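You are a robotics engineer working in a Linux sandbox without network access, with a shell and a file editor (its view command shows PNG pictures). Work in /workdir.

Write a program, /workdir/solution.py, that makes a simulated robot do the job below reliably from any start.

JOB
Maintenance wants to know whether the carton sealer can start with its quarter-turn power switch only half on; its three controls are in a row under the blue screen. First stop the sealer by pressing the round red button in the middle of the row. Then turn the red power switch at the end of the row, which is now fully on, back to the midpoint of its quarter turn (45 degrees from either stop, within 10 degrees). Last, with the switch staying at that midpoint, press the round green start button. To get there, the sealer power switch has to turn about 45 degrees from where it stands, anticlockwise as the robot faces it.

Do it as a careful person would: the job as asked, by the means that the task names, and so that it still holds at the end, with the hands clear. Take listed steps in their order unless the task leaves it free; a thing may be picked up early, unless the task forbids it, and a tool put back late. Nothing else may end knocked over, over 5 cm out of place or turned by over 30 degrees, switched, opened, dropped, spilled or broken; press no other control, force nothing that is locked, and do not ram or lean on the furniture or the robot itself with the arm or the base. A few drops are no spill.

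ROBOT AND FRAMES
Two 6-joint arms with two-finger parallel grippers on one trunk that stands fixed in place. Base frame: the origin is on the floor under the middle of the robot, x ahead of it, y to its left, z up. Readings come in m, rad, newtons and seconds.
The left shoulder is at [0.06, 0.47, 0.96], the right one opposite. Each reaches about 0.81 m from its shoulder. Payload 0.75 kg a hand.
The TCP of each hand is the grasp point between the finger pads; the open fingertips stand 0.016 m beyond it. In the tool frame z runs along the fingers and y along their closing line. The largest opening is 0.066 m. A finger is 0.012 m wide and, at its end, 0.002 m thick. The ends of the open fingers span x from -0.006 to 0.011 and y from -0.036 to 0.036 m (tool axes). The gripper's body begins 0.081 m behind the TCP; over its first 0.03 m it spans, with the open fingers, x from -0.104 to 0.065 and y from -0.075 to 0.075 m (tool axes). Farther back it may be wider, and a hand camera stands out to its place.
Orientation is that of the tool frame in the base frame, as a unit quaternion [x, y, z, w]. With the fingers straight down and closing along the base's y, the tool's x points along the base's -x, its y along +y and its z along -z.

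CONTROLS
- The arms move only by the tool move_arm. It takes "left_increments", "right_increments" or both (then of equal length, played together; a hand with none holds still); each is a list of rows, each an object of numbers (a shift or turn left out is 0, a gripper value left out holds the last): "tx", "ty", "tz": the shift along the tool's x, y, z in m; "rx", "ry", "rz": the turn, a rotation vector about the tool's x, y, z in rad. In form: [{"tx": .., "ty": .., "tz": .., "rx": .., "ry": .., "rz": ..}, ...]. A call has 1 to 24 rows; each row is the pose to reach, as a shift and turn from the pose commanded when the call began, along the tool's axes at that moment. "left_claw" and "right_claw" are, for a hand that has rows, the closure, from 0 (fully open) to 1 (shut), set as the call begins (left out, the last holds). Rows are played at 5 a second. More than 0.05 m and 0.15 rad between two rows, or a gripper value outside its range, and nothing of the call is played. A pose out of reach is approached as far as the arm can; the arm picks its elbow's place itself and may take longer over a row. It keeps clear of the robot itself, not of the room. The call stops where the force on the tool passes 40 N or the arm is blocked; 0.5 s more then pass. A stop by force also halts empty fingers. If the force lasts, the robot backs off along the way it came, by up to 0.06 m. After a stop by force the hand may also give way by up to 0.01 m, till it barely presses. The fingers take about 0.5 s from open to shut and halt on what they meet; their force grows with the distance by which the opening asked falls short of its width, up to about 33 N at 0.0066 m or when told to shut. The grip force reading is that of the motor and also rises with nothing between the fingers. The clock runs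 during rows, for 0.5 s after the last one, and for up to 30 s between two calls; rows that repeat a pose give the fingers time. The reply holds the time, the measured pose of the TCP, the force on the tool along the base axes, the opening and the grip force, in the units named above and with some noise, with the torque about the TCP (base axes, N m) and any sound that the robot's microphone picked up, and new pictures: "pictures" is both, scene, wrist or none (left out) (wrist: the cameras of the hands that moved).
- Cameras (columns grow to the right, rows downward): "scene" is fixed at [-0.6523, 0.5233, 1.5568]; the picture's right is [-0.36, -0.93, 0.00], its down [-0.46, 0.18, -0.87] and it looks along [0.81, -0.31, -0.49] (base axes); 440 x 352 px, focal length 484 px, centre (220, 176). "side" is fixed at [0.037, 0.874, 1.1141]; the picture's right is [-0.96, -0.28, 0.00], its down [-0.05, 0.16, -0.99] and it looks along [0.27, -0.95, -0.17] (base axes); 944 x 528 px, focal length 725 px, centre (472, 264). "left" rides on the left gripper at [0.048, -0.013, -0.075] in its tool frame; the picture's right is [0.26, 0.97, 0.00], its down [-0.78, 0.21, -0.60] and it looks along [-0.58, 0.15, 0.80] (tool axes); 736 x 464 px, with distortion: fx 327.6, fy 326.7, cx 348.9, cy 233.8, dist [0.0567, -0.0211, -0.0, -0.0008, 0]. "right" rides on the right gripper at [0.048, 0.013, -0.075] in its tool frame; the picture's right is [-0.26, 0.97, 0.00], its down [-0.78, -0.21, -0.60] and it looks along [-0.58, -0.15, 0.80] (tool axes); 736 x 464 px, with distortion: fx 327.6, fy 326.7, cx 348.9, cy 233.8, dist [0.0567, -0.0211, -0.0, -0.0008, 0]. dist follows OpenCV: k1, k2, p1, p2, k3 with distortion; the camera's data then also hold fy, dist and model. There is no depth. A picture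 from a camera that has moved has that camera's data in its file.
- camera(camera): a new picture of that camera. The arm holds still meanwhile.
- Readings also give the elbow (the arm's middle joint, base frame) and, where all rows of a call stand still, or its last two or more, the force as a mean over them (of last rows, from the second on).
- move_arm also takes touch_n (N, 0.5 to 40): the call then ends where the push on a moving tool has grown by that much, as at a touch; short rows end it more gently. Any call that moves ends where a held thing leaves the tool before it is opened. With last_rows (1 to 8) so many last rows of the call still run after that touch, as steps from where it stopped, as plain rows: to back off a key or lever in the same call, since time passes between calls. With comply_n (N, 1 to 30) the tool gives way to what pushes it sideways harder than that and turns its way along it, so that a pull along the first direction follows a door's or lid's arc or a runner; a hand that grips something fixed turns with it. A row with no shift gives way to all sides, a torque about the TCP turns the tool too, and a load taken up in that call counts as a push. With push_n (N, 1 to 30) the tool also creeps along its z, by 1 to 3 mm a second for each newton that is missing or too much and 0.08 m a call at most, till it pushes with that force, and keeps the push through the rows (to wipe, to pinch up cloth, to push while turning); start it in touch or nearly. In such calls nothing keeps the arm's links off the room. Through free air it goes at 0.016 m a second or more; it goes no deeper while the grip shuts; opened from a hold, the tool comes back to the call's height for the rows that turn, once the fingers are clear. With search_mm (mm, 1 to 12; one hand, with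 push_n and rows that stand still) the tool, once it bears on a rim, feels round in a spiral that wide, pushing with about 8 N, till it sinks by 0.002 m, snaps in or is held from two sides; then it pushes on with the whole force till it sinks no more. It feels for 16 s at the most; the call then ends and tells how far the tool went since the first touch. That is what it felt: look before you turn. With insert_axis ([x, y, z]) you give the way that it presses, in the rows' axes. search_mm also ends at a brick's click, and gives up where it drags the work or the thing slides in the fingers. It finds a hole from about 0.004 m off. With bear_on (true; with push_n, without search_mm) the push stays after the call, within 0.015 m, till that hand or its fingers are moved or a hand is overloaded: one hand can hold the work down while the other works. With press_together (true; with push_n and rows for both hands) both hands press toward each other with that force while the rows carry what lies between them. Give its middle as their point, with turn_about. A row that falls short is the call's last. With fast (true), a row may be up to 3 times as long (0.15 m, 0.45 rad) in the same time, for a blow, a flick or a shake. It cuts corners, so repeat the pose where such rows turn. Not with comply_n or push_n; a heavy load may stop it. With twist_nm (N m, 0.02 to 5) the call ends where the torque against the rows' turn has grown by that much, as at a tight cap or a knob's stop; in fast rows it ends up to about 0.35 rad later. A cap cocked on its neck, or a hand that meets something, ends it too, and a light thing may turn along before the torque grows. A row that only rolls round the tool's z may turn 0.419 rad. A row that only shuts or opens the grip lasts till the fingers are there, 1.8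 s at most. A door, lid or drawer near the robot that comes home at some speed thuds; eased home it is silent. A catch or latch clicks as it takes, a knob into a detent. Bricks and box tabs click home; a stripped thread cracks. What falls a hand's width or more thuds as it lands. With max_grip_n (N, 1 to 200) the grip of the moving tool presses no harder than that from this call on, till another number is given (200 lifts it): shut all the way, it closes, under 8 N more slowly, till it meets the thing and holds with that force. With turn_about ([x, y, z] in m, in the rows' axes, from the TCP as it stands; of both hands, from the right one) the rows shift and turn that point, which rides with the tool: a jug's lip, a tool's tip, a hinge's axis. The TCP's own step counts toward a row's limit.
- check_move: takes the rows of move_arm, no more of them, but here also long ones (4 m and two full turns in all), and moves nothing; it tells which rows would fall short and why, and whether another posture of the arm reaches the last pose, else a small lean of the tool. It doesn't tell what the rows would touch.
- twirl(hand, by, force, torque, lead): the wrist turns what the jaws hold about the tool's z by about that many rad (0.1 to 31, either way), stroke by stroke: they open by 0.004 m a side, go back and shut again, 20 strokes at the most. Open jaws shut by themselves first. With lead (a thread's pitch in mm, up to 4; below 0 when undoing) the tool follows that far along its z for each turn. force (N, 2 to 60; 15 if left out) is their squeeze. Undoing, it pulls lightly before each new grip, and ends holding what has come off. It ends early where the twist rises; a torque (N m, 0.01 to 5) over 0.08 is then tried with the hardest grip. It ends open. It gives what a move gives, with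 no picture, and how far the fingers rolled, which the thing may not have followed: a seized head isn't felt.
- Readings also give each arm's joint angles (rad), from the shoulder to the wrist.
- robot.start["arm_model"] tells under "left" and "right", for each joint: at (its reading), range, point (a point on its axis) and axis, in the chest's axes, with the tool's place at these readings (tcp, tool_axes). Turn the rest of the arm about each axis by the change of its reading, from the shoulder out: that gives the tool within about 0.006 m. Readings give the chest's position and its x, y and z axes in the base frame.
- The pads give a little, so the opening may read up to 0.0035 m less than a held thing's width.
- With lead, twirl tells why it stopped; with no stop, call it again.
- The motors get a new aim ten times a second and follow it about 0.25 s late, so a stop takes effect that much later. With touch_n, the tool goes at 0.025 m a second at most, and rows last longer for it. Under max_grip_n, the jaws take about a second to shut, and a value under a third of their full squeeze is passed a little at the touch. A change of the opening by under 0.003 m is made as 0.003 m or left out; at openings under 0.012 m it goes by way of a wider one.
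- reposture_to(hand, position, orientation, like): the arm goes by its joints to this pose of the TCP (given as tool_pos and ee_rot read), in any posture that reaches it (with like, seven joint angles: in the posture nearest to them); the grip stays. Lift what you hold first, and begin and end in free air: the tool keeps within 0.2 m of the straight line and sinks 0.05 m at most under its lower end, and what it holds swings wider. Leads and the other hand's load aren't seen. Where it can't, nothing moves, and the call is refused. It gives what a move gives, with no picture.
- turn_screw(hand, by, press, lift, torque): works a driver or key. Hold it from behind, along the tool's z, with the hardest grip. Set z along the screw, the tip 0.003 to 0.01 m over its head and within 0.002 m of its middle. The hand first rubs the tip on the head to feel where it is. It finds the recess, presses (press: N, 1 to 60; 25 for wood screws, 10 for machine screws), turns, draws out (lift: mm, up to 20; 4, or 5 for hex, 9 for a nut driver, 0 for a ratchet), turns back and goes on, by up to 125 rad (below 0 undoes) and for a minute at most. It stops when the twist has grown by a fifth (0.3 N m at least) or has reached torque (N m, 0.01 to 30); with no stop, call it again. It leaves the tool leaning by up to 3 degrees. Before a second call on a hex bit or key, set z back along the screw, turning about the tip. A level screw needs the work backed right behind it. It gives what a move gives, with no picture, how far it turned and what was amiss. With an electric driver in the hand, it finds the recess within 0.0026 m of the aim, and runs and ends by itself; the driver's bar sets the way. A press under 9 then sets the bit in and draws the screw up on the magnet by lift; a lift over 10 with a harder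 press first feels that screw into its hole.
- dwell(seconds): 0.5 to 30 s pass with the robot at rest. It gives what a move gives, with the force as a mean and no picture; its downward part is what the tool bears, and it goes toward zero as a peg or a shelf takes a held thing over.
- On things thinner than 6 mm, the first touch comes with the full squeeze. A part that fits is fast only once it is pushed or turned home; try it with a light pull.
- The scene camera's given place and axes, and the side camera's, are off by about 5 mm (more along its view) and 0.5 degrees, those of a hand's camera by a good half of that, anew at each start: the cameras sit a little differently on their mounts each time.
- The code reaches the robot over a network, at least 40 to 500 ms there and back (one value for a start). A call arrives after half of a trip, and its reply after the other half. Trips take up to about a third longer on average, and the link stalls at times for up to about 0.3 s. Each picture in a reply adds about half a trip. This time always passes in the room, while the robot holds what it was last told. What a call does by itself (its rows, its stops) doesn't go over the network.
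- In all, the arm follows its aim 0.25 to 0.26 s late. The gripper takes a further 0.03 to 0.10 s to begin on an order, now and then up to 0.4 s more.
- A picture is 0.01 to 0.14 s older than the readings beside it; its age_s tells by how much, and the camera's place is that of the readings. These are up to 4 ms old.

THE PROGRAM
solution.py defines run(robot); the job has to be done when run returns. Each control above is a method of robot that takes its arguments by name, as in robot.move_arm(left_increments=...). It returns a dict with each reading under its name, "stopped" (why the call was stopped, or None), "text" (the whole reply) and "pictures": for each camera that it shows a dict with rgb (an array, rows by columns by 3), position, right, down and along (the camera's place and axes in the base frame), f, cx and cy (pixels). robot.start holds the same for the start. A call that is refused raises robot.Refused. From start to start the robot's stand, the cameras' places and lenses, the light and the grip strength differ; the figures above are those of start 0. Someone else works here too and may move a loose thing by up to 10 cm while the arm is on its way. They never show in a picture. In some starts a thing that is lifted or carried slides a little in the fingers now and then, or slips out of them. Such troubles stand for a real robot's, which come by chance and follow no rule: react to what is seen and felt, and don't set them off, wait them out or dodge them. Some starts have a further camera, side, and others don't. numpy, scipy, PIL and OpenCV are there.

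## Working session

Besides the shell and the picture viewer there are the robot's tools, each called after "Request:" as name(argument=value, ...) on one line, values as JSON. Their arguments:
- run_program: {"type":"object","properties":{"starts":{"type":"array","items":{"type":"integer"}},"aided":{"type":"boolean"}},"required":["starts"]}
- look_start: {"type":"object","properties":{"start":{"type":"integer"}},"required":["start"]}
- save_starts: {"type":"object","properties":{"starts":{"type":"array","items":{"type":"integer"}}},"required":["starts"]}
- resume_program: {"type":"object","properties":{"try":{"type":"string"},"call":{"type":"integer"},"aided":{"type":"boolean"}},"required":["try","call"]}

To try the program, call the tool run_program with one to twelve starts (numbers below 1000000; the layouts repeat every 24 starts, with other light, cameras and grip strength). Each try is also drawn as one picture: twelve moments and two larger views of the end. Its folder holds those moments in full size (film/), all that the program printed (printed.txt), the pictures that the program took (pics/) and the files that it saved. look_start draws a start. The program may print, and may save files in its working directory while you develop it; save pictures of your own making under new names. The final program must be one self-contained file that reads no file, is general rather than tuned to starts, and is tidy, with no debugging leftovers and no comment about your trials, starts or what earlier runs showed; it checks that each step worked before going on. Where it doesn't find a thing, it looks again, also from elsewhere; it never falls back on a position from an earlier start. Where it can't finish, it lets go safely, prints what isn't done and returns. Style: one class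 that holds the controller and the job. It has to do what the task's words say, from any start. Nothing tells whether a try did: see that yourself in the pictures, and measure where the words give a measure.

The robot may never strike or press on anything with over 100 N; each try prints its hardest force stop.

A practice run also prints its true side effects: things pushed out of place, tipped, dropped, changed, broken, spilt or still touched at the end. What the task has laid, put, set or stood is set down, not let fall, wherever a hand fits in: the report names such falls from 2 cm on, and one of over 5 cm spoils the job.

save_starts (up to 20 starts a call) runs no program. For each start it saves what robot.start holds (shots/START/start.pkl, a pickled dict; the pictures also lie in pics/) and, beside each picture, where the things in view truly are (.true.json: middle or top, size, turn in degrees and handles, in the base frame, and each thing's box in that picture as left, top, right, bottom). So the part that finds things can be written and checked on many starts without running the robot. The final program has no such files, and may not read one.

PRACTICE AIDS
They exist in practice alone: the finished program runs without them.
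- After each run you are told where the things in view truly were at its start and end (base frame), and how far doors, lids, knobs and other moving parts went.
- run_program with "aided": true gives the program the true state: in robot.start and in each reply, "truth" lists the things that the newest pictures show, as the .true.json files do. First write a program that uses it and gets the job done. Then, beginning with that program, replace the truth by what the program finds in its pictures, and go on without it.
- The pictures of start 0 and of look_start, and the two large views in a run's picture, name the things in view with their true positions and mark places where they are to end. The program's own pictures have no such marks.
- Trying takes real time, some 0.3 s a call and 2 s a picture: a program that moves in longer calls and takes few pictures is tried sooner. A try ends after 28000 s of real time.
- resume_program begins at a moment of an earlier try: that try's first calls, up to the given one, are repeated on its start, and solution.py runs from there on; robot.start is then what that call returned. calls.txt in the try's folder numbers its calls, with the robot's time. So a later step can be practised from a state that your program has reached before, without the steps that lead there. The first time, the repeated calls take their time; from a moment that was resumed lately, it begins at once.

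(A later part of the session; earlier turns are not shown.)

```bash
cd /workdir && ls && wc -l sealer.py && cat sealer.py
```

```text
c.py
dbg_tail.py
dims.py
dims2.py
ex_body.py
ex_head.py
f.py
g.py
g2.py
kin.py
m_left.png
m_right.png
m_scene.png
m_side.png
mg.py
mk.sh
mock.py
mont.py
pics
replay.py
runs
sealer.py
sealer_v1.py
shots
solution.py
start0
survey.py
t_b.py
t_col.py
t_draw.py
t_find.py
t_look.py
tips.py
tips2.py
tips3.py
util.py
vm.py
z.png
z.py
882 sealer.py
"""Stop the carton sealer, set its power switch half on, and press START.

The fixed cameras find the control panel. From then on the working hand is steered by its own
camera, which fits a model of the panel to the coloured outlines that it sees.

Poses are 4 x 4 matrices. The panel's frame has its origin on the panel's face under the stop
button, x to the right as one faces it, y up and z out of the face. The switch's angle is that of
its white pointer, anticlockwise from x.
"""
import itertools

import cv2
import numpy as np
from numpy.linalg import inv, norm
from scipy.ndimage import binary_fill_holes, binary_opening
from scipy.optimize import least_squares
from scipy.spatial.transform import Rotation

X, Y, Z = np.eye(3)
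HANDS = ("left", "right")
JOINTS = [0, 1, 3, 4, 5, 6]         # the readings' third joint is a fixed one

# The panel, in its own frame (m).
PLACE = {"start": -0.103, "stop": 0.0, "switch": 0.107}
RADIUS = {"start": 0.0157, "stop": 0.0173, "switch": 0.0197}
COLOUR = {"start": "green", "stop": "red", "switch": "red", "screen": "blue"}
BUTTON_TOP, DISC_TOP, BAR_TOP, BAR_HALF_WIDTH = 0.016, 0.0075, 0.028, 0.005
POINTER_FROM, POINTER_TO, POINTER_HALF_WIDTH = 0.004, 0.018, 0.0013
SCREEN = ((-0.172, 0.128), (0.0967, 0.2656), (0.011,))
HOUSING = ((-0.235, -0.06, -0.6), (0.18, 0.315, 0.012))
CONTROL_ROW = ((-0.125, -0.02, 0.0), (0.13, 0.02, BAR_TOP))

# The robot: boxes in the base frame, and balls (x, y, z, radius) in the tool frame.
REACH = 0.81
DECK = ((-0.23, -0.6, 0.78), (0.18, 0.6, 0.833))
MAST = ((-0.23, -0.04, 0.8), (-0.15, 0.04, 1.7))
FINGER_BALLS = [(0.002, y, z, r) for y in (-0.036, 0.036)
                for z, r in ((0.008, 0.01), (-0.015, 0.018), (-0.045, 0.026))]
HAND_BALLS = np.array(
    FINGER_BALLS
    + [(0, y, -0.08, 0.026) for y in (-0.058, -0.03, 0, 0.03, 0.058)]
    + [(0.048, 0, -0.075, 0.025), (-0.09, 0, -0.115, 0.031), (-0.05, 0, -0.125, 0.024)]
    + [(0, 0, z, 0.034) for z in (-0.12, -0.16, -0.2)])
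TIP_OUTLINE = np.array([(-0.0044, 0.033, 0), (-0.0017, 0.033, 0.016), (0.0087, 0.033, 0.016),
                        (0.0087, 0.0347, 0.016), (0.0124, 0.04, 0)])
TIP = np.array([0.003, 0, 0.016])   # middle of the shut fingers' end
PAD = np.array([0.003, 0, 0.007])   # the point between the pads that takes the switch

COLOUR_DEPTHS = (1.0, 0.55)         # the usual one, then one for washed-out pictures
GRIP_HEIGHT = 0.019                 # of that point over the panel's face
STANDOFF = 0.055                    # back along the fingers, where work begins and ends
HALF_TURN = np.radians(45)


class Failed(Exception):
    """A step could not be done."""


def unit(v):
    return v / norm(v, axis=-1, keepdims=True)


def turn(axis, angle):
    """Rotation matrix about an axis; a stack of them for an array of angles."""
    return Rotation.from_rotvec(np.multiply.outer(angle, axis)).as_matrix()


def pose(position=(0, 0, 0), axes=np.eye(3)):
    matrix = np.eye(4)
    matrix[:3, :3], matrix[:3, 3] = axes, position
    return matrix


def moved(frame, points):
    return points @ frame[:3, :3].T + frame[:3, 3]


def rotvec(axes):
    return Rotation.from_matrix(axes).as_rotvec()


def about_switch(angle):
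    """The motion, in the panel's frame, of a thing that turns with the switch."""
    return pose(X * PLACE["switch"], turn(Z, angle)) @ pose(-X * PLACE["switch"])


def box_distance(points, box):
    low, high = np.array(box)
    outside = np.maximum(low - points, points - high)
    return norm(np.maximum(outside, 0), axis=-1) + np.minimum(outside.max(-1), 0)


def corners(spans):
    return np.array(list(itertools.product(*spans)))


def panel_parts(angle):
    """The coloured parts of the panel, each a list of convex solids given by their corners."""
    def cylinder(name, low, high):
        around = np.linspace(0, 2 * np.pi, 24, endpoint=False)
        ring = RADIUS[name] * np.c_[np.cos(around), np.sin(around), 0 * around] + X * PLACE[name]
        return np.vstack([ring + Z * low, ring + Z * high])

    knob = pose(X * PLACE["switch"], turn(Z, angle))
    bar = ((-RADIUS["switch"], RADIUS["switch"]), (-BAR_HALF_WIDTH, BAR_HALF_WIDTH), (DISC_TOP, BAR_TOP))
    return {"start": [cylinder("start", 0.003, BUTTON_TOP)],
            "stop": [cylinder("stop", 0.003, BUTTON_TOP)],
            "switch": [cylinder("switch", 0, DISC_TOP), moved(knob, corners(bar))],
            "screen": [corners(SCREEN)]}


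def camera_pose(picture):
    axes = np.stack([picture["right"], picture["down"], picture["along"]], 1)
    return pose(picture["position"], Rotation.from_matrix(axes).as_matrix())


def lens(picture):
    f = picture["f"]
    matrix = np.array([[f, 0, picture["cx"]], [0, picture.get("fy", f), picture["cy"]], [0, 0, 1]])
    return matrix, np.asarray(picture.get("dist", np.zeros(5)), float)


def to_pixels(picture, points):
    """Where points given in the camera's frame show in the picture."""
    return cv2.projectPoints(points, np.zeros(3), np.zeros(3), *lens(picture))[0][:, 0]


def to_flat(picture, pixels):
    """Pixels as an ideal lens would have them, counted from the picture's centre."""
    if not len(pixels):
        return np.zeros((0, 2))
    pixels = np.asarray(pixels, float).reshape(-1, 1, 2)
    return cv2.undistortPoints(pixels, *lens(picture))[:, 0] * picture["f"]


def colour_masks(picture, depth):
    """The red, green and screen-blue areas of a picture, with its colour cast taken out.

    `depth` is how deep the green and the blue have to be; glare makes them pale.
    """
    image = cv2.GaussianBlur(picture["rgb"].astype(np.float32), (0, 0), 0.6)
    sample = image[::4, ::4].reshape(-1, 3)
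    pale = sample[(sample.min(1) > 0.7 * sample.max(1)) & (sample.max(1) < 250)]
    if len(pale) > 100:
        white = np.median(pale[pale.min(1) >= np.percentile(pale.min(1), 88)], axis=0)
        image *= np.clip(white.mean() / white, (0.96, 0.93, 0.85), (1.18, 1.07, 1.05))
    r, g, b = image.transpose(2, 0, 1)
    blue = (b - r > 0.07 * depth * (b + r)) & (b > g + 10 * depth) & (b > 110)
    if blue.any():
        blue &= b > 0.72 * np.percentile(b[blue], 70)
    masks = {"red": (r - g > 0.17 * (r + g)) & (r > 55) & (b > g - 0.1 * r),
             "green": (g - r > 0.055 * depth * (r + g)) & (g > 80) & (g > 0.97 * b),
             "blue": blue}
    speck = np.ones((3, 3), bool)
    return {name: binary_fill_holes(binary_opening(mask, speck)).astype(np.uint8) for name, mask in masks.items()}


def blobs(mask, largest):
    """Centres and radii (px) of a mask's biggest blobs; those that meet at a neck are parted."""
    found = []
    for trim in (0, 2, 4):
        core = cv2.erode(mask, np.ones((3, 3), np.uint8), iterations=trim)
        _, _, stats, centres = cv2.connectedComponentsWithStats(core)
        for centre, area in zip(centres[1:], stats[1:, cv2.CC_STAT_AREA]):
            radius = np.sqrt(area / np.pi) + trim
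            if radius < largest and all(norm(centre - other[:2]) > 0.5 * other[2] for other in found):
                found.append(np.r_[centre, radius])
    found = np.reshape(sorted(found, key=lambda blob: -blob[2])[:25], (-1, 3))
    return found[:, :2], found[:, 2]


def mask_edges(picture, masks):
    """For each colour, the points on the rim of its areas, about two to three pixels apart."""
    edges = {}
    for name, mask in masks.items():
        rows, columns = np.nonzero(mask[:, 1:] != mask[:, :-1])
        across = np.c_[columns + 0.5, rows]
        rows, columns = np.nonzero(mask[1:] != mask[:-1])
        edges[name] = to_flat(picture, np.vstack([across, np.c_[columns, rows + 0.5]])[::2])
    return edges


def outline(view, solid):
    """The rays from the camera to the corners of a convex solid's outline, in order."""
    rays = unit(moved(view, solid))
    flat = rays[:, :2] / (rays @ rays.mean(0))[:, None]
    return rays[cv2.convexHull(flat.astype(np.float32), returnPoints=False)[:, 0]]


def outline_gaps(edges, f, view, angle):
    """For each part, how far (px) the edge points of its colour lie outside its outline.

    `view` is the panel's pose in the camera's frame.
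    """
    def gap(points, solid):
        rays = outline(view, solid)
        normals = np.cross(rays, np.roll(rays, -1, 0))
        normals *= (-np.sign(normals @ rays.mean(0)) / norm(normals[:, :2], axis=1))[:, None]
        return (points @ normals[:, :2].T + f * normals[:, 2]).max(1)

    return {name: np.min([gap(edges[COLOUR[name]], solid) for solid in solids], axis=0)
            for name, solids in panel_parts(angle).items()}


def fit_panel(edges, f, view, angle, spread, gates):
    """Refine the panel's pose in the camera's frame on the edge points.

    `spread` tells how far its place and axes may be off; `gates` are the shrinking distances (px)
    within which a point is taken to belong to an outline.
    """
    def shifted(x):
        return view @ pose(x[:3], Rotation.from_rotvec(x[3:]).as_matrix())

    x, prior = np.zeros(6), np.diag(np.asarray(spread, float) ** -2)
    for gate in gates:
        here, *nearby = (outline_gaps(edges, f, shifted(x + step), angle) for step in 1e-5 * np.eye(7, 6, -1))
        hessian, slope = prior.copy(), prior @ x
        for name, gap in here.items():
            if name == "screen" and gate > 20:
                continue
            weight = (np.clip(1 - (gap / gate) ** 2, 0, 1) / gate) ** 2
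            jacobian = np.stack([(other[name] - gap) / 1e-5 for other in nearby], 1)
            hessian += jacobian.T @ (jacobian * weight[:, None])
            slope += jacobian.T @ (weight * gap)
        x -= np.linalg.solve(hessian, slope)
    return shifted(x)


def support(edges, f, view, angle):
    """For each part, roughly the share of its outline that edge points lie on."""
    shares = {}
    solids = panel_parts(angle)
    for name, gap in outline_gaps(edges, f, view, angle).items():
        rays = outline(view, np.vstack(solids[name]))
        length = f * norm(rays - np.roll(rays, 1, 0), axis=1).sum()
        shares[name] = min(1.0, np.sum(abs(gap) < 1.5) / (0.63 * length))
    return shares


def pointer_angle(picture, view):
    """The direction of the white pointer on the switch's bar, or None where it doesn't show."""
    step, play = 0.00025, 0.003
    along, across = np.meshgrid(np.arange(0.001, POINTER_TO, step), np.arange(-0.0035, 0.0036, step))
    template = np.float32((along > POINTER_FROM) & (abs(across) < POINTER_HALF_WIDTH))
    template = cv2.GaussianBlur(template, (0, 0), 1.2)
    window = corners([(0.001 - play, POINTER_TO + play), (-0.0035 - play, 0.0035 + play), (BAR_TOP,)])
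    grid = np.float32((window - window[0])[:, :2] / step)
    r, g = cv2.GaussianBlur(picture["rgb"].astype(np.float32), (0, 0), 0.6).transpose(2, 0, 1)[:2]
    paleness = g / (r + g + 10)

    def match(angle):
        points = moved(view @ pose(X * PLACE["switch"], turn(Z, angle)), window)
        if points[:, 2].min() < 0.03:
            return 0
        warp = cv2.getPerspectiveTransform(np.float32(to_pixels(picture, points)), grid)
        top = cv2.warpPerspective(paleness, warp, np.round(grid[-1]).astype(int).tolist(), borderValue=0.5)
        return cv2.matchTemplate(top, template, cv2.TM_CCOEFF_NORMED).max() if top.std() > 0.02 else 0

    rough = max(np.radians(np.arange(-20, 111, 4)), key=match)
    nearby = np.radians(np.arange(-5, 6))
    scores = [match(rough + change) for change in nearby]
    curve = np.polyfit(nearby, scores, 2)
    if max(scores) < 0.7 or curve[0] >= 0:
        return None
    return rough + np.clip(-curve[1] / (2 * curve[0]), nearby[0], nearby[-1])


def upright(position, out):
    """A panel's pose with the face upright and looking as nearly as may be along `out`."""
    out = unit(out * [1, 1, 0])
    return pose(position, np.stack([np.cross(Z, out), Z, out], 1))


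def find_panel(picture, depth, shoulders):
    """The panel in a fixed camera's picture as (merit, pose in the base frame), or None.

    Any two blobs, taken for two controls of a level row, give a pose. Those within reach that put
    the screen on blue are fitted, and the one with most of its outlines seen is kept.
    """
    masks, camera, f = colour_masks(picture, depth), camera_pose(picture), picture["f"]
    rays = {}
    for colour in ("red", "green"):
        centres, sizes = blobs(masks[colour], 0.08 * f)
        flat = to_flat(picture, centres)
        directions = unit(np.c_[flat / f, np.ones(len(flat))]) @ camera[:3, :3].T
        rays[colour] = list(zip(directions, sizes / f))

    on_screen = corners([np.linspace(*span, 9)[1:-1] for span in SCREEN[:2]] + [SCREEN[2]])
    guesses = []
    for first, second in itertools.combinations(PLACE, 2):
        for (a, size_a), (b, size_b) in itertools.product(rays[COLOUR[first]], rays[COLOUR[second]]):
            if a is b or a[2] * b[2] <= 0:
                continue
            along = b * a[2] / b[2] - a
            distance = (PLACE[second] - PLACE[first]) / norm(along)
            if not all(0.007 < size * distance < 0.03 for size in (size_a, size_b)):
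                continue
            panel = upright(camera[:3, 3] + a * distance, np.cross(along, Z))
            panel = panel @ pose((-PLACE[first], 0, -0.012))
            points = moved(inv(camera) @ panel, on_screen)
            facing = points[:, 2].min() > 0.05 and moved(inv(panel), camera[:3, 3])[2] > 0
            if not facing or norm(shoulders - panel[:3, 3], axis=1).min() > REACH:
                continue
            pixels = np.round(to_pixels(picture, points)).astype(int)
            pixels = pixels[np.all((pixels >= 0) & (pixels < masks["blue"].shape[::-1]), axis=1)]
            guesses.append((np.count_nonzero(masks["blue"][pixels[:, 1], pixels[:, 0]]), panel))

    edges, found = mask_edges(picture, masks), []
    for blue, panel in sorted(guesses, key=lambda guess: -guess[0])[:6]:
        if blue < 3:
            break
        view = fit_panel(edges, f, inv(camera) @ panel, 0, (0.05,) * 3 + (0.01, 0.2, 0.01),
                         (12, 12, 8, 8, 5, 5, 3, 3, 2))
        seen = support(edges, f, view, 0)
        controls = sorted(seen[name] for name in PLACE)
        if controls[1] > 0.4 and seen["screen"] > (0.05 if controls[0] > 0.4 else 0.2):
            panel = camera @ view
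            found.append((sum(controls) + 3 * seen["screen"], upright(panel[:3, 3], panel[:3, 2])))
    return max(found, key=lambda entry: entry[0], default=None)


def find_fingertips(picture, mount):
    """Correct the hand camera's pose in the tool frame by where it sees the open fingertips."""
    brightness = np.log(cv2.GaussianBlur(picture["rgb"].max(2).astype(np.float32), (0, 0), 0.8) + 10)
< truncated lines 366-627 >
...return
        raise Failed(f"the {hand} arm can't get into its posture")

    def play(self, hand, steps, **options):
        """Move a hand through poses given in the frame of its commanded pose."""
        rows = [dict(zip(("tx", "ty", "tz", "rx", "ry", "rz"), np.r_[step[:3, 3], rotvec(step[:3, :3])].tolist()))
                for step in steps]
        self.state = self.robot.move_arm(**{hand + "_increments": rows}, **options)
        self.clicks += "click" in self.state["text"]

    def drive(self, aims):
        """Command the working arm through rows of joint angles."""
        limits = self.arms[self.hand]["range"]
        aims = np.clip(np.vstack([aims, aims[-1]]), limits[:, 0] + 0.02, limits[:, 1] - 0.02)
        tcp, axes, _, _ = self.forward(self.hand, np.vstack([self.aim, aims]))
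        poses = np.array([pose(*entry) for entry in zip(tcp, axes)])
        self.play(self.hand, inv(poses[0]) @ poses[1:])
        self.aim = self.posture() + self.lead.mean(0) if self.state["stopped"] else aims[-1]

    def posture(self, poses=None):
        """The working arm's joint angles for a stack of poses as read, or for its present pose."""
        if poses is None:
            return self.posture(self.tool_read(self.hand)[None])[0]
        q = self.inverse(self.hand, poses, self.wrist)
        if q is None:
            raise Failed("the hand would be out of its reach")
        return q

    def note_lead(self, way):
        """Note how far the command is ahead of the joints that have just turned one `way` or the other."""
        lead = np.clip(self.aim - self.posture(), -0.07, 0.07)
        down, up = (lead, lead) if self.lead is None else self.lead
        self.lead = np.array([np.where(way < 0, lead, np.minimum(down, lead)),
                              np.where(way > 0, lead, np.maximum(up, lead))])

    def move_to(self, tool, speed=0.015, in_free_air=True):
        """Move the working tool in a line to a pose in the panel's frame, at `speed` m a row.

        Friction holds each joint until its command is some way ahead. That slack is taken up
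        first, or the hand would leave the line whenever a joint has to turn back.
        """
        start = self.tool_read(self.hand)
        step = inv(start) @ self.as_read(tool)
        shift, rotation = step[:3, 3], rotvec(step[:3, :3])
        count = min(21, int(max(norm(shift) / speed, norm(rotation) / 0.07)) + 1)
        q = self.posture(np.array([start @ pose(share * shift, turn(rotation, share))
                                   for share in np.linspace(0, 1, count + 1)]))
        way = np.sign(q[-1] - q[0]) * (abs(q[-1] - q[0]) > 0.002)
        aims = q + np.select([way < 0, way > 0], list(self.lead), np.clip(self.aim - q[0], *self.lead))
        self.drive(np.vstack([(self.aim + aims[0]) / 2, aims]))
        if in_free_air and not self.state["stopped"]:
            self.note_lead(way)

    def set_jaws(self, closure):
        self.play(self.hand, [pose()] * 3, **{self.hand + "_claw": closure})

    def tilt_from(self, tool):
        return norm(rotvec(self.tool_now()[:3, :3].T @ tool[:3, :3]))

    def eased(self, tool):
        """The pose with the tool's axes as they are, if those will do: the wrist has some play."""
        return tool if self.tilt_from(tool) > np.radians(3) else pose(tool[:3, 3], self.tool_now()[:3, :3])

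    def steer_to(self, tool, tolerance, speed=0.015):
        """Move, look and correct till the tool is truly at a pose; tell whether it got there."""
        for attempt in range(7):
            self.move_to(self.eased(tool), speed)
            if self.state["stopped"] or not self.look():
                return False
            miss = norm(self.tool_now()[:3, 3] - tool[:3, 3])
            if miss < tolerance + 0.0003 * attempt and self.tilt_from(tool) < np.radians(4):
                return True
        return False

    def draw_back(self):
        """Take the fingers straight off the panel in short steps, and then back along themselves."""
        if self.near_panel:
            tool = self.tool_now()
            for height in (0.005, 0.012, 0.02):
                self.move_to(pose(height * Z) @ tool, speed=0.005, in_free_air=height > 0.005)
            self.move_to(pose(0.02 * Z) @ tool @ pose(-Z * (STANDOFF - 0.02)))
            self.near_panel = False

    # Seeing

    def picture(self, camera):
        return self.robot.camera(camera=camera)["pictures"][camera]

    def locate_panel(self):
        """Find the panel with the fixed cameras; lift the hands out of their view if need be."""
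        pictures = {name: picture for name, picture in self.robot.start["pictures"].items() if name not in HANDS}
        shoulders = np.array([arm["shoulder"] for arm in self.arms.values()])
        for attempt in range(4):
            for depth in COLOUR_DEPTHS:
                found = {name: entry for name, picture in pictures.items()
                         if (entry := find_panel(picture, depth, shoulders))}
                if found:
                    best = max(found.values(), key=lambda entry: entry[0])[1]
                    weights = [(merit * pictures[name]["f"]) ** 2 * (norm((panel - best)[:3, 3]) < 0.04)
                               for name, (merit, panel) in found.items()]
                    mean = np.average([panel for _, panel in found.values()], axis=0, weights=weights)
                    self.panel = upright(mean[:3, 3], mean[:3, 2])
                    return
            if attempt:
                for hand in HANDS:
                    upward = self.tool_read(hand)[:3, :3].T @ Z
                    self.play(hand, [pose(height * upward) for height in (0.02, 0.04, 0.06)], touch_n=15)
            pictures = {name: self.picture(name) for name in pictures}
        raise Failed("the control panel was not found")

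    def look(self, at_pointer=False):
        """Learn from the hand camera where the tool truly is and how the switch stands.

        Near the panel the fingers hide much of it; there one control will do, and the tool's axes
        are kept much as they were found farther out. Tells whether the panel was made out, and
        with `at_pointer` the switch's pointer too.
        """
        picture = self.picture(self.hand)
        camera, f = camera_pose(picture), picture["f"]
        if self.given_mount is None:
            self.given_mount = inv(self.tool_read(self.hand)) @ camera
        if self.mount is None and self.state[self.hand + "_finger_gap"] > 0.064:
            self.mount = find_fingertips(picture, self.given_mount)
        mount = self.given_mount if self.mount is None else self.mount
        read = camera @ inv(self.given_mount)
        expected = inv(pose(read[:3, 3] + self.offset, self.skew @ read[:3, :3]) @ mount) @ self.panel

        spread = (0.015,) * 3 + (0.004 if self.near_panel else 0.05,) * 3
        searches = ((20, 20, 10, 10, 5), (90, 90, 90, 60, 40, 40, 20, 20, 10, 10, 5))
        for depth, gates in itertools.product(COLOUR_DEPTHS, searches):
            edges = mask_edges(picture, colour_masks(picture, depth))
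            view = fit_panel(edges, f, expected, self.angle, spread, gates)
            pointer = pointer_angle(picture, view)
            angle = self.angle if pointer is None else pointer
            view = fit_panel(edges, f, view, angle, spread, (5, 3, 3, 2, 2))
            seen = support(edges, f, view, angle)
            controls = sorted(seen[name] for name in PLACE)
            if controls[2] > 0.55 and (self.near_panel or controls[1] > 0.35 or seen["screen"] > 0.15):
                true = self.panel @ inv(mount @ view)
                self.offset, self.skew = true[:3, 3] - read[:3, 3], true[:3, :3] @ read[:3, :3].T
                self.angle, self.seen = angle, dict(seen, pointer=pointer is not None)
                return pointer is not None or not at_pointer
        return False

    # The job

    def park_idle_arm(self):
        """Take the other arm the shortest way out of the working arm's room."""
        idle = self.other(self.hand)
        strokes = [self.inverse(self.hand, self.panel @ self.stroke(control, tool), self.wrist)
                   for control, tool in self.work.items()]
        busy = np.vstack([stroke[[0, -1]] for stroke in strokes] + [self.joints(self.hand)])
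        now = self.joints(idle)
        if self.distance_to(idle, now, self.hand, busy)[0] > 0.15 and self.clearance(idle, now)[0] > 0.03:
            return
        q = now + self.random.normal(size=(3000, 6)) * (0.6, 0.6, 0.6, 0, 0.4, 0.6)
        q = q[(self.joint_room(idle, q) > 0.15) & (self.clearance(idle, q) > 0.07)]
        q = q[self.forward(idle, q)[0][:, 2] > self.panel[2, 3] + 0.1]
        if not len(q):
            raise Failed(f"no place for the {idle} arm")
        crowding = np.maximum(0.2 - self.distance_to(idle, q, self.hand, busy), 0)
        self.swing(idle, q[np.argmin(norm(q - now, axis=1) + 20 * crowding + 10 * self.depth_behind(idle, q))])

    def face(self, tool):
        """Bring the open hand to its standoff from a pose on a control, with the panel in view."""
        standoff = tool @ pose(-Z * STANDOFF)
        wary = standoff @ pose(-0.02 * Z) if self.lead is None else standoff
        goal = self.posture(self.as_read(wary)[None])[0]
        self.swing(self.hand, goal)
        self.aim = goal
        self.note_lead(np.zeros(6))
        for aside in ((0, 0, 0), (0, 0.02, 0.01), (0.025, 0.02, 0.01), (-0.025, 0.02, 0.01)):
            if any(aside):
                self.move_to(pose(aside) @ wary)
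            if self.look() and self.steer_to(standoff, 0.006):
                return
        raise Failed("the hand can't be brought before the control by sight")

    def push_button(self, tool):
        """Push in short steps till the button clicks and bottoms; tell whether it clicked."""
        force, before = self.hand + "_contact_force", self.clicks
        self.move_to(self.eased(pose(0.004 * Z) @ tool), speed=0.005, in_free_air=False)
        free, read = self.panel[:3, 2] @ self.state[force], self.tool_read(self.hand)
        here, deeper = self.posture(np.array([read, pose(-0.0015 * self.panel[:3, 2]) @ read]))
        for _ in range(14):
            clicked = self.clicks > before
            self.drive([self.aim + deeper - here])
            push = self.panel[:3, 2] @ self.state[force] - free
            depth = BUTTON_TOP - moved(self.tool_now(), TIP)[2]
            if self.state["stopped"] or push > (10 if clicked else 22) or depth > 0.01:
                break
        return self.clicks > before

    def press(self, button):
        tool = self.work[button]
        for _ in range(3):
            self.face(tool)
            self.near_panel = True
            clicked = False
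            if self.steer_to(pose(0.016 * Z) @ tool, 0.004):
                self.set_jaws(1.0)
                clicked = self.push_button(tool)
            self.draw_back()
            self.set_jaws(0.0)
            if clicked:
                print(f"The {button} button clicked.")
                return
        raise Failed(f"the {button} button did not click")

    def holds_switch(self):
        return abs(self.state[self.hand + "_finger_gap"] - 2 * RADIUS["switch"]) < 0.005

    def grip_switch(self):
        """Close in on the switch and take its bar by the two ends, if the hand gets there."""
        tool = about_switch(self.angle) @ self.work["switch"]
        self.near_panel = True
        stages = ((0.03, 0.004), (0.013, 0.004), (0, 0.003))
        if all(self.steer_to(tool @ pose(-back * Z), tolerance, speed=0.007) for back, tolerance in stages):
            self.set_jaws(1.0)

    def turn_held_switch(self):
        """Roll the hand about the switch's axis, in steps checked on the pointer."""
        for _ in range(7):
            if not self.holds_switch() or self.state["stopped"] or not self.look(at_pointer=True):
                return
            step = np.clip(self.goal - self.angle, -np.radians(16), np.radians(16))
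            if abs(step) < np.radians(1.5):
                return
            self.move_to(about_switch(step) @ self.tool_now(), speed=0.005, in_free_air=False)
            self.angle += step

    def read_switch(self):
        """The switch's angle, seen with the fingers off it; from other places too if need be."""
        for aside in (None, (0, 0, 0), (0, -0.015, 0.01), (0.02, 0.015, 0.01)):
            if aside:
                self.face(pose(aside) @ self.work["switch"])
            if self.look(at_pointer=True):
                return self.angle
        raise Failed("the switch's pointer can't be seen")

    def switch_is_half_on(self, tolerance):
        miss = self.read_switch() - self.goal
        print(f"The switch stands {np.degrees(HALF_TURN + miss):.1f} degrees back from fully on.")
        return abs(miss) < np.radians(tolerance)

    def set_switch_half_on(self):
        self.face(self.work["switch"])
        self.goal = np.clip(self.read_switch(), -0.05, 0.05) + HALF_TURN
        for _ in range(5):
            self.grip_switch()
            self.turn_held_switch()
            self.set_jaws(0.0)
            self.draw_back()
            if self.switch_is_half_on(tolerance=4.5):
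                return
            self.face(about_switch(self.angle) @ self.work["switch"])
        raise Failed("the switch does not stay at its midpoint")

    def get_ready(self):
        self.locate_panel()
        self.plan_work()
        self.park_idle_arm()

    def stand_clear(self):
        """End with the hand well off the panel, where it has the switch in view."""
        self.face(self.work["switch"])
        self.move_to(self.work["switch"] @ pose(-Z * (STANDOFF + 0.04)))
        if not self.switch_is_half_on(tolerance=9):
            raise Failed("the switch has left its midpoint")

    def let_go(self):
        if self.near_panel:
            if self.state[self.hand + "_finger_gap"] > 0.01:
                self.set_jaws(0.0)
            self.draw_back()

    def run(self):
        steps = [("find the panel and make room", self.get_ready),
                 ("press STOP", lambda: self.press("stop")),
                 ("turn the power switch to its midpoint", self.set_switch_half_on),
                 ("press START", lambda: self.press("start")),
                 ("stand clear with the switch at its midpoint", self.stand_clear)]
        for index, (_, step) in enumerate(steps):
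            try:
                step()
            except (Failed, self.robot.Refused) as reason:
                try:
                    self.let_go()
                except self.robot.Refused as refusal:
                    print(f"The hand could not draw back: {refusal}")
                print(f"Gave up: {reason}. Not done: " + "; ".join(name for name, _ in steps[index:]) + ".")
                return
        print("Done: sealer stopped, power switch half on, START pressed.")


def run(robot):
    SealerJob(robot).run()
```

```bash
cd /workdir && cat dbg_tail.py mk.sh replay.py util.py mock.py t_find.py mg.py; ls runs
```

```text
np.set_printoptions(precision=1, suppress=True, linewidth=200)


class Debug(SealerJob):
    def look(self):
        seen = super().look()
        if seen is None:
            print("   look: NONE")
            return seen
        t = self.tool_now()
        z = t[:3, 2]
        print("   look t=%.1f tip" % self.state["clock"], moved(t, TIP) * 1000, "pitch %.1f yaw %.1f roll %.1f" % (
            np.degrees(np.arcsin(-z[1])), np.degrees(np.arctan2(-z[0], -z[2])), np.degrees(np.arctan2(-t[1, 1], -t[0, 1]))),
            "off", self.offset * 1000, "skew", np.degrees(rotvec(self.skew)), "ang %.1f" % np.degrees(self.angle),
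            " ".join("%.2f" % v for v in seen.values()), "F", np.array(self.state[self.hand + "_contact_force"]),
            "gap %.1f" % (1000 * self.state[self.hand + "_finger_gap"]), "" if self.mount is not None else "NOMOUNT")
        return seen

    def shift(self, hand, step, speed=0.015, **options):
        super().shift(hand, step, speed, **options)
        s = self.state
        print("  shift", step[:3, 3] * 1000, np.degrees(rotvec(step[:3, :3])), "-> tip", moved(self.tool_now(), TIP) * 1000 if self.hand else "",
              "F", np.array(s[hand + "_contact_force"]), "STOPPED " + str(s["stopped"]) if s["stopped"] else "", "CLICK" if "click" in s["text"] else "",
              [l for l in s["text"].splitlines() if "heard" in l] or "")

    def swing(self, hand, goal):
        print("swing", hand, np.degrees(goal))
        super().swing(hand, goal)
        print("   reached", np.degrees(self.joints(hand) - goal), "t=%.1f" % self.state["clock"])

    def set_jaws(self, closure):
        gap = super().set_jaws(closure)
        print("  jaws", closure, "gap %.1f" % (gap * 1000), "F", np.array(self.state[self.hand + "_contact_force"]), [l for l in self.state["text"].splitlines() if "heard" in l] or "")
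        return gap

    def get_ready(self):
        super().get_ready()
        print("panel", self.panel[:3, 3] * 1000, self.panel[:3, 2] * 100, self.hand, self.wrist)


def run(robot):
    Debug(robot).run()
#!/bin/sh
cat sealer.py dbg_tail.py > solution.py
import sys,glob,cv2,re,numpy as np,sealer as S,time
from dims import readpic
from util import load,frame
from numpy.linalg import inv
from scipy.spatial.transform import Rotation
from t_draw import draw
np.set_printoptions(precision=1,suppress=True,linewidth=220)
class Rb:
    class Refused(Exception):pass
def replay(d,keep=(),verbose=True):
    i=int(d.split('start')[1]);s,th=load(i);rb=Rb();rb.start=s;j=S.SealerJob(rb);j.locate_panel();j.hand='left'
    gm=inv(j.tool_read('left'))@S.camera_pose(s['pictures']['left']);ims=[];out=[]
    for f in sorted(glob.glob(f'runs/{d}/pics/*_left.png'))[1:]:
        k=int(f.split('/')[-1][:3]);p=readpic(f);rb.camera=lambda camera:{'pictures':{'left':p}}
        T=S.camera_pose(p)@inv(gm);j.state=dict(s);j.state['left_tool_pos']=T[:3,3];j.state['left_ee_rot']=Rotation.from_matrix(T[:3,:3]).as_quat()
        j.near_panel=bool(out) and S.moved(j.tool_now(),S.TIP)[2]<.048
        t0=time.process_time();seen=j.seen if j.look() else None;t0=time.process_time()-t0
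        t=j.tool_now();out.append((k,seen,j.offset.copy(),S.rotvec(j.skew),j.angle,j.near_panel))
        if verbose: print(k,'N' if j.near_panel else ' ','tip',S.moved(t,S.TIP)*1000,'off',j.offset*1000,'skew',np.degrees(S.rotvec(j.skew)),'ang %.1f'%np.degrees(j.angle),'NONE' if seen is None else ' '.join('%.2f'%v for v in seen.values()),'%.2fs'%t0)
        if k in keep:
            im=draw(p,inv(t@(j.mount if j.mount is not None else gm)),j.angle,k=1);cv2.putText(im,f'{d}:{k}',(5,20),0,.6,(0,255,255),2);ims.append(im)
    return ims,out
if __name__=='__main__':
    ims=[]
    for a in sys.argv[1:]:
        d,*ks=a.split(':');print(d);ims+=replay(d,set(map(int,ks)))[0]
    if ims:
        while len(ims)%2: ims.append(ims[0]*0)
        cv2.imwrite('z.png',np.vstack([np.hstack(ims[i:i+2]) for i in range(0,len(ims),2)]))
import pickle,numpy as np,cv2,json,glob,os
np.set_printoptions(precision=4,suppress=True,linewidth=200)
def load(i):
    s=pickle.load(open(f'shots/{i}/start.pkl','rb'))
    th={}
    for f in glob.glob(f'shots/{i}/pics/*.true.json'):
        for t in json.load(open(f))['things']: th[t['name'].split()[1]]=t
    return s,th
def ray(p,u,v):
    d=p['along']+p['right']*(u-p['cx'])/p['f']+p['down']*(v-p['cy'])/p['f']
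    return d/np.linalg.norm(d)
def hit(p,u,v,pt,n):
    d=ray(p,u,v);return p['position']+d*np.dot(np.array(pt)-p['position'],n)/np.dot(d,n)
def frame(th):
    n=np.array(th['power']['axis'],float);n/=np.linalg.norm(n)
    r=np.cross(n,[0,0,1.])
    o=np.array(th['stop']['centre'])+0.01*n
    return o,r,n
STARTS=[i for i in range(200) if os.path.exists(f'shots/{i}')]
from util import load,frame,STARTS
import sealer as S,numpy as np,time,sys
from numpy.linalg import inv,norm
from scipy.spatial.transform import Rotation
np.set_printoptions(precision=3,suppress=True,linewidth=200)
class Robot:
    class Refused(Exception):pass
    def __init__(s,start): s.start=start;s.state=dict(start);s.state['stopped']=None;s.log=[]
    def reposture_to(s,hand,position,orientation,like):
        s.log.append((hand,np.array(s.state[hand+'_joint angles'])[S.JOINTS],np.array(like)[S.JOINTS],np.array(s.state[S.SealerJob.other(hand)+'_joint angles'])[S.JOINTS]))
        s.state=dict(s.state);s.state[hand+'_joint angles']=like;s.state[hand+'_tool_pos']=position;s.state[hand+'_ee_rot']=orientation
        return s.state
def tilt(tool):
    z=tool[:3,2];return int(round(np.degrees(np.arcsin(-z[1])))),int(round(np.degrees(np.arctan2(-z[0],-z[2]))))
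if __name__=='__main__':
  for i in (list(map(int,sys.argv[1:])) or STARTS):
    s,th=load(i);o,r,n=frame(th);rb=Robot(s);j=S.SealerJob(rb);t=time.process_time()
    try:
        j.locate_panel();j.plan_work();t1=time.process_time();j.park_idle_arm();npark=len(rb.log)
        for c in ('stop','switch','start','switch'):
            q=j.inverse(j.hand,(j.panel@j.work[c]@S.pose(-S.Z*(S.STANDOFF+(.02 if c=='stop' else 0))))[None],j.wrist)[0];j.swing(j.hand,q)
    except S.Failed as e: print(i,'FAILED',e);continue
    err=(j.panel[:3,3]-o)*1000;t2=time.process_time()
    j.panel=S.upright(o,-n);cl=[]
    for hand,a,b,oq in rb.log:
        q=np.linspace(a,b,15);cl.append((j.clearance(hand,q).min(),j.distance_to(hand,q,j.other(hand),oq).min(),j.depth_behind(hand,q).max()))
    cl=np.array(cl)*1000
    c0=[int(1000*j.clearance(h,np.array(s[h+'_joint angles'])[S.JOINTS])[0]) for h in S.HANDS]
    wk=[int(1000*j.clearance(j.hand,j.inverse(j.hand,j.panel@j.stroke(c,j.work[c]),j.wrist),True).min()) for c in S.PLACE]
    print(f'{i:3d}',err.round().astype(int),j.hand,j.wrist,[tilt(j.work[c]) for c in S.PLACE],wk,'start cl',c0,'legs',npark,len(rb.log)-npark,'min',cl[:,0].min().round(),cl[:,1].min().round(),'behind',cl[:,2].max().round(),f'{t1-t:.1f}s {t2-t1:.1f}s',flush=True)
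from util import load,frame,STARTS
import sealer as S,numpy as np,time,sys
np.set_printoptions(precision=0,suppress=True,linewidth=200)
for i in STARTS:
    if len(sys.argv)>1 and i<int(sys.argv[1]): continue
    s,th=load(i);o,r,n=frame(th);out=f'{i:3d} '
    for c in ('scene','side'):
      if c not in s['pictures']: out+='-- no side';continue
      out+=c+' '
      for d in (1,.55):
        e=S.find_panel(s['pictures'][c],d)
        if e is None: out+=f'NONE'.ljust(30);continue
        m,P=e;out+=f'{m:.1f} {(P[:3,3]-o)*1000} {np.degrees(np.cross(-n,P[:3,2])[2]):.1f}'.ljust(30)
    print(out)
import sys,cv2,numpy as np,glob
d=sys.argv[1];ims=[]
for k in sys.argv[2:]:
    f=glob.glob(f'runs/{d}*/pics/{int(k):03d}_*.png')[0];im=cv2.imread(f);im=cv2.resize(im,(600,378));cv2.putText(im,k,(5,20),0,.7,(0,255,255),2);ims.append(im)
while len(ims)%3: ims.append(ims[0]*0)
cv2.imwrite('z.png',np.vstack([np.hstack(ims[i:i+3]) for i in range(0,len(ims),3)]))
003_start0
004_start0
005_start0
008_start0
009_start1
009_start2
009_start4
009_start5
```

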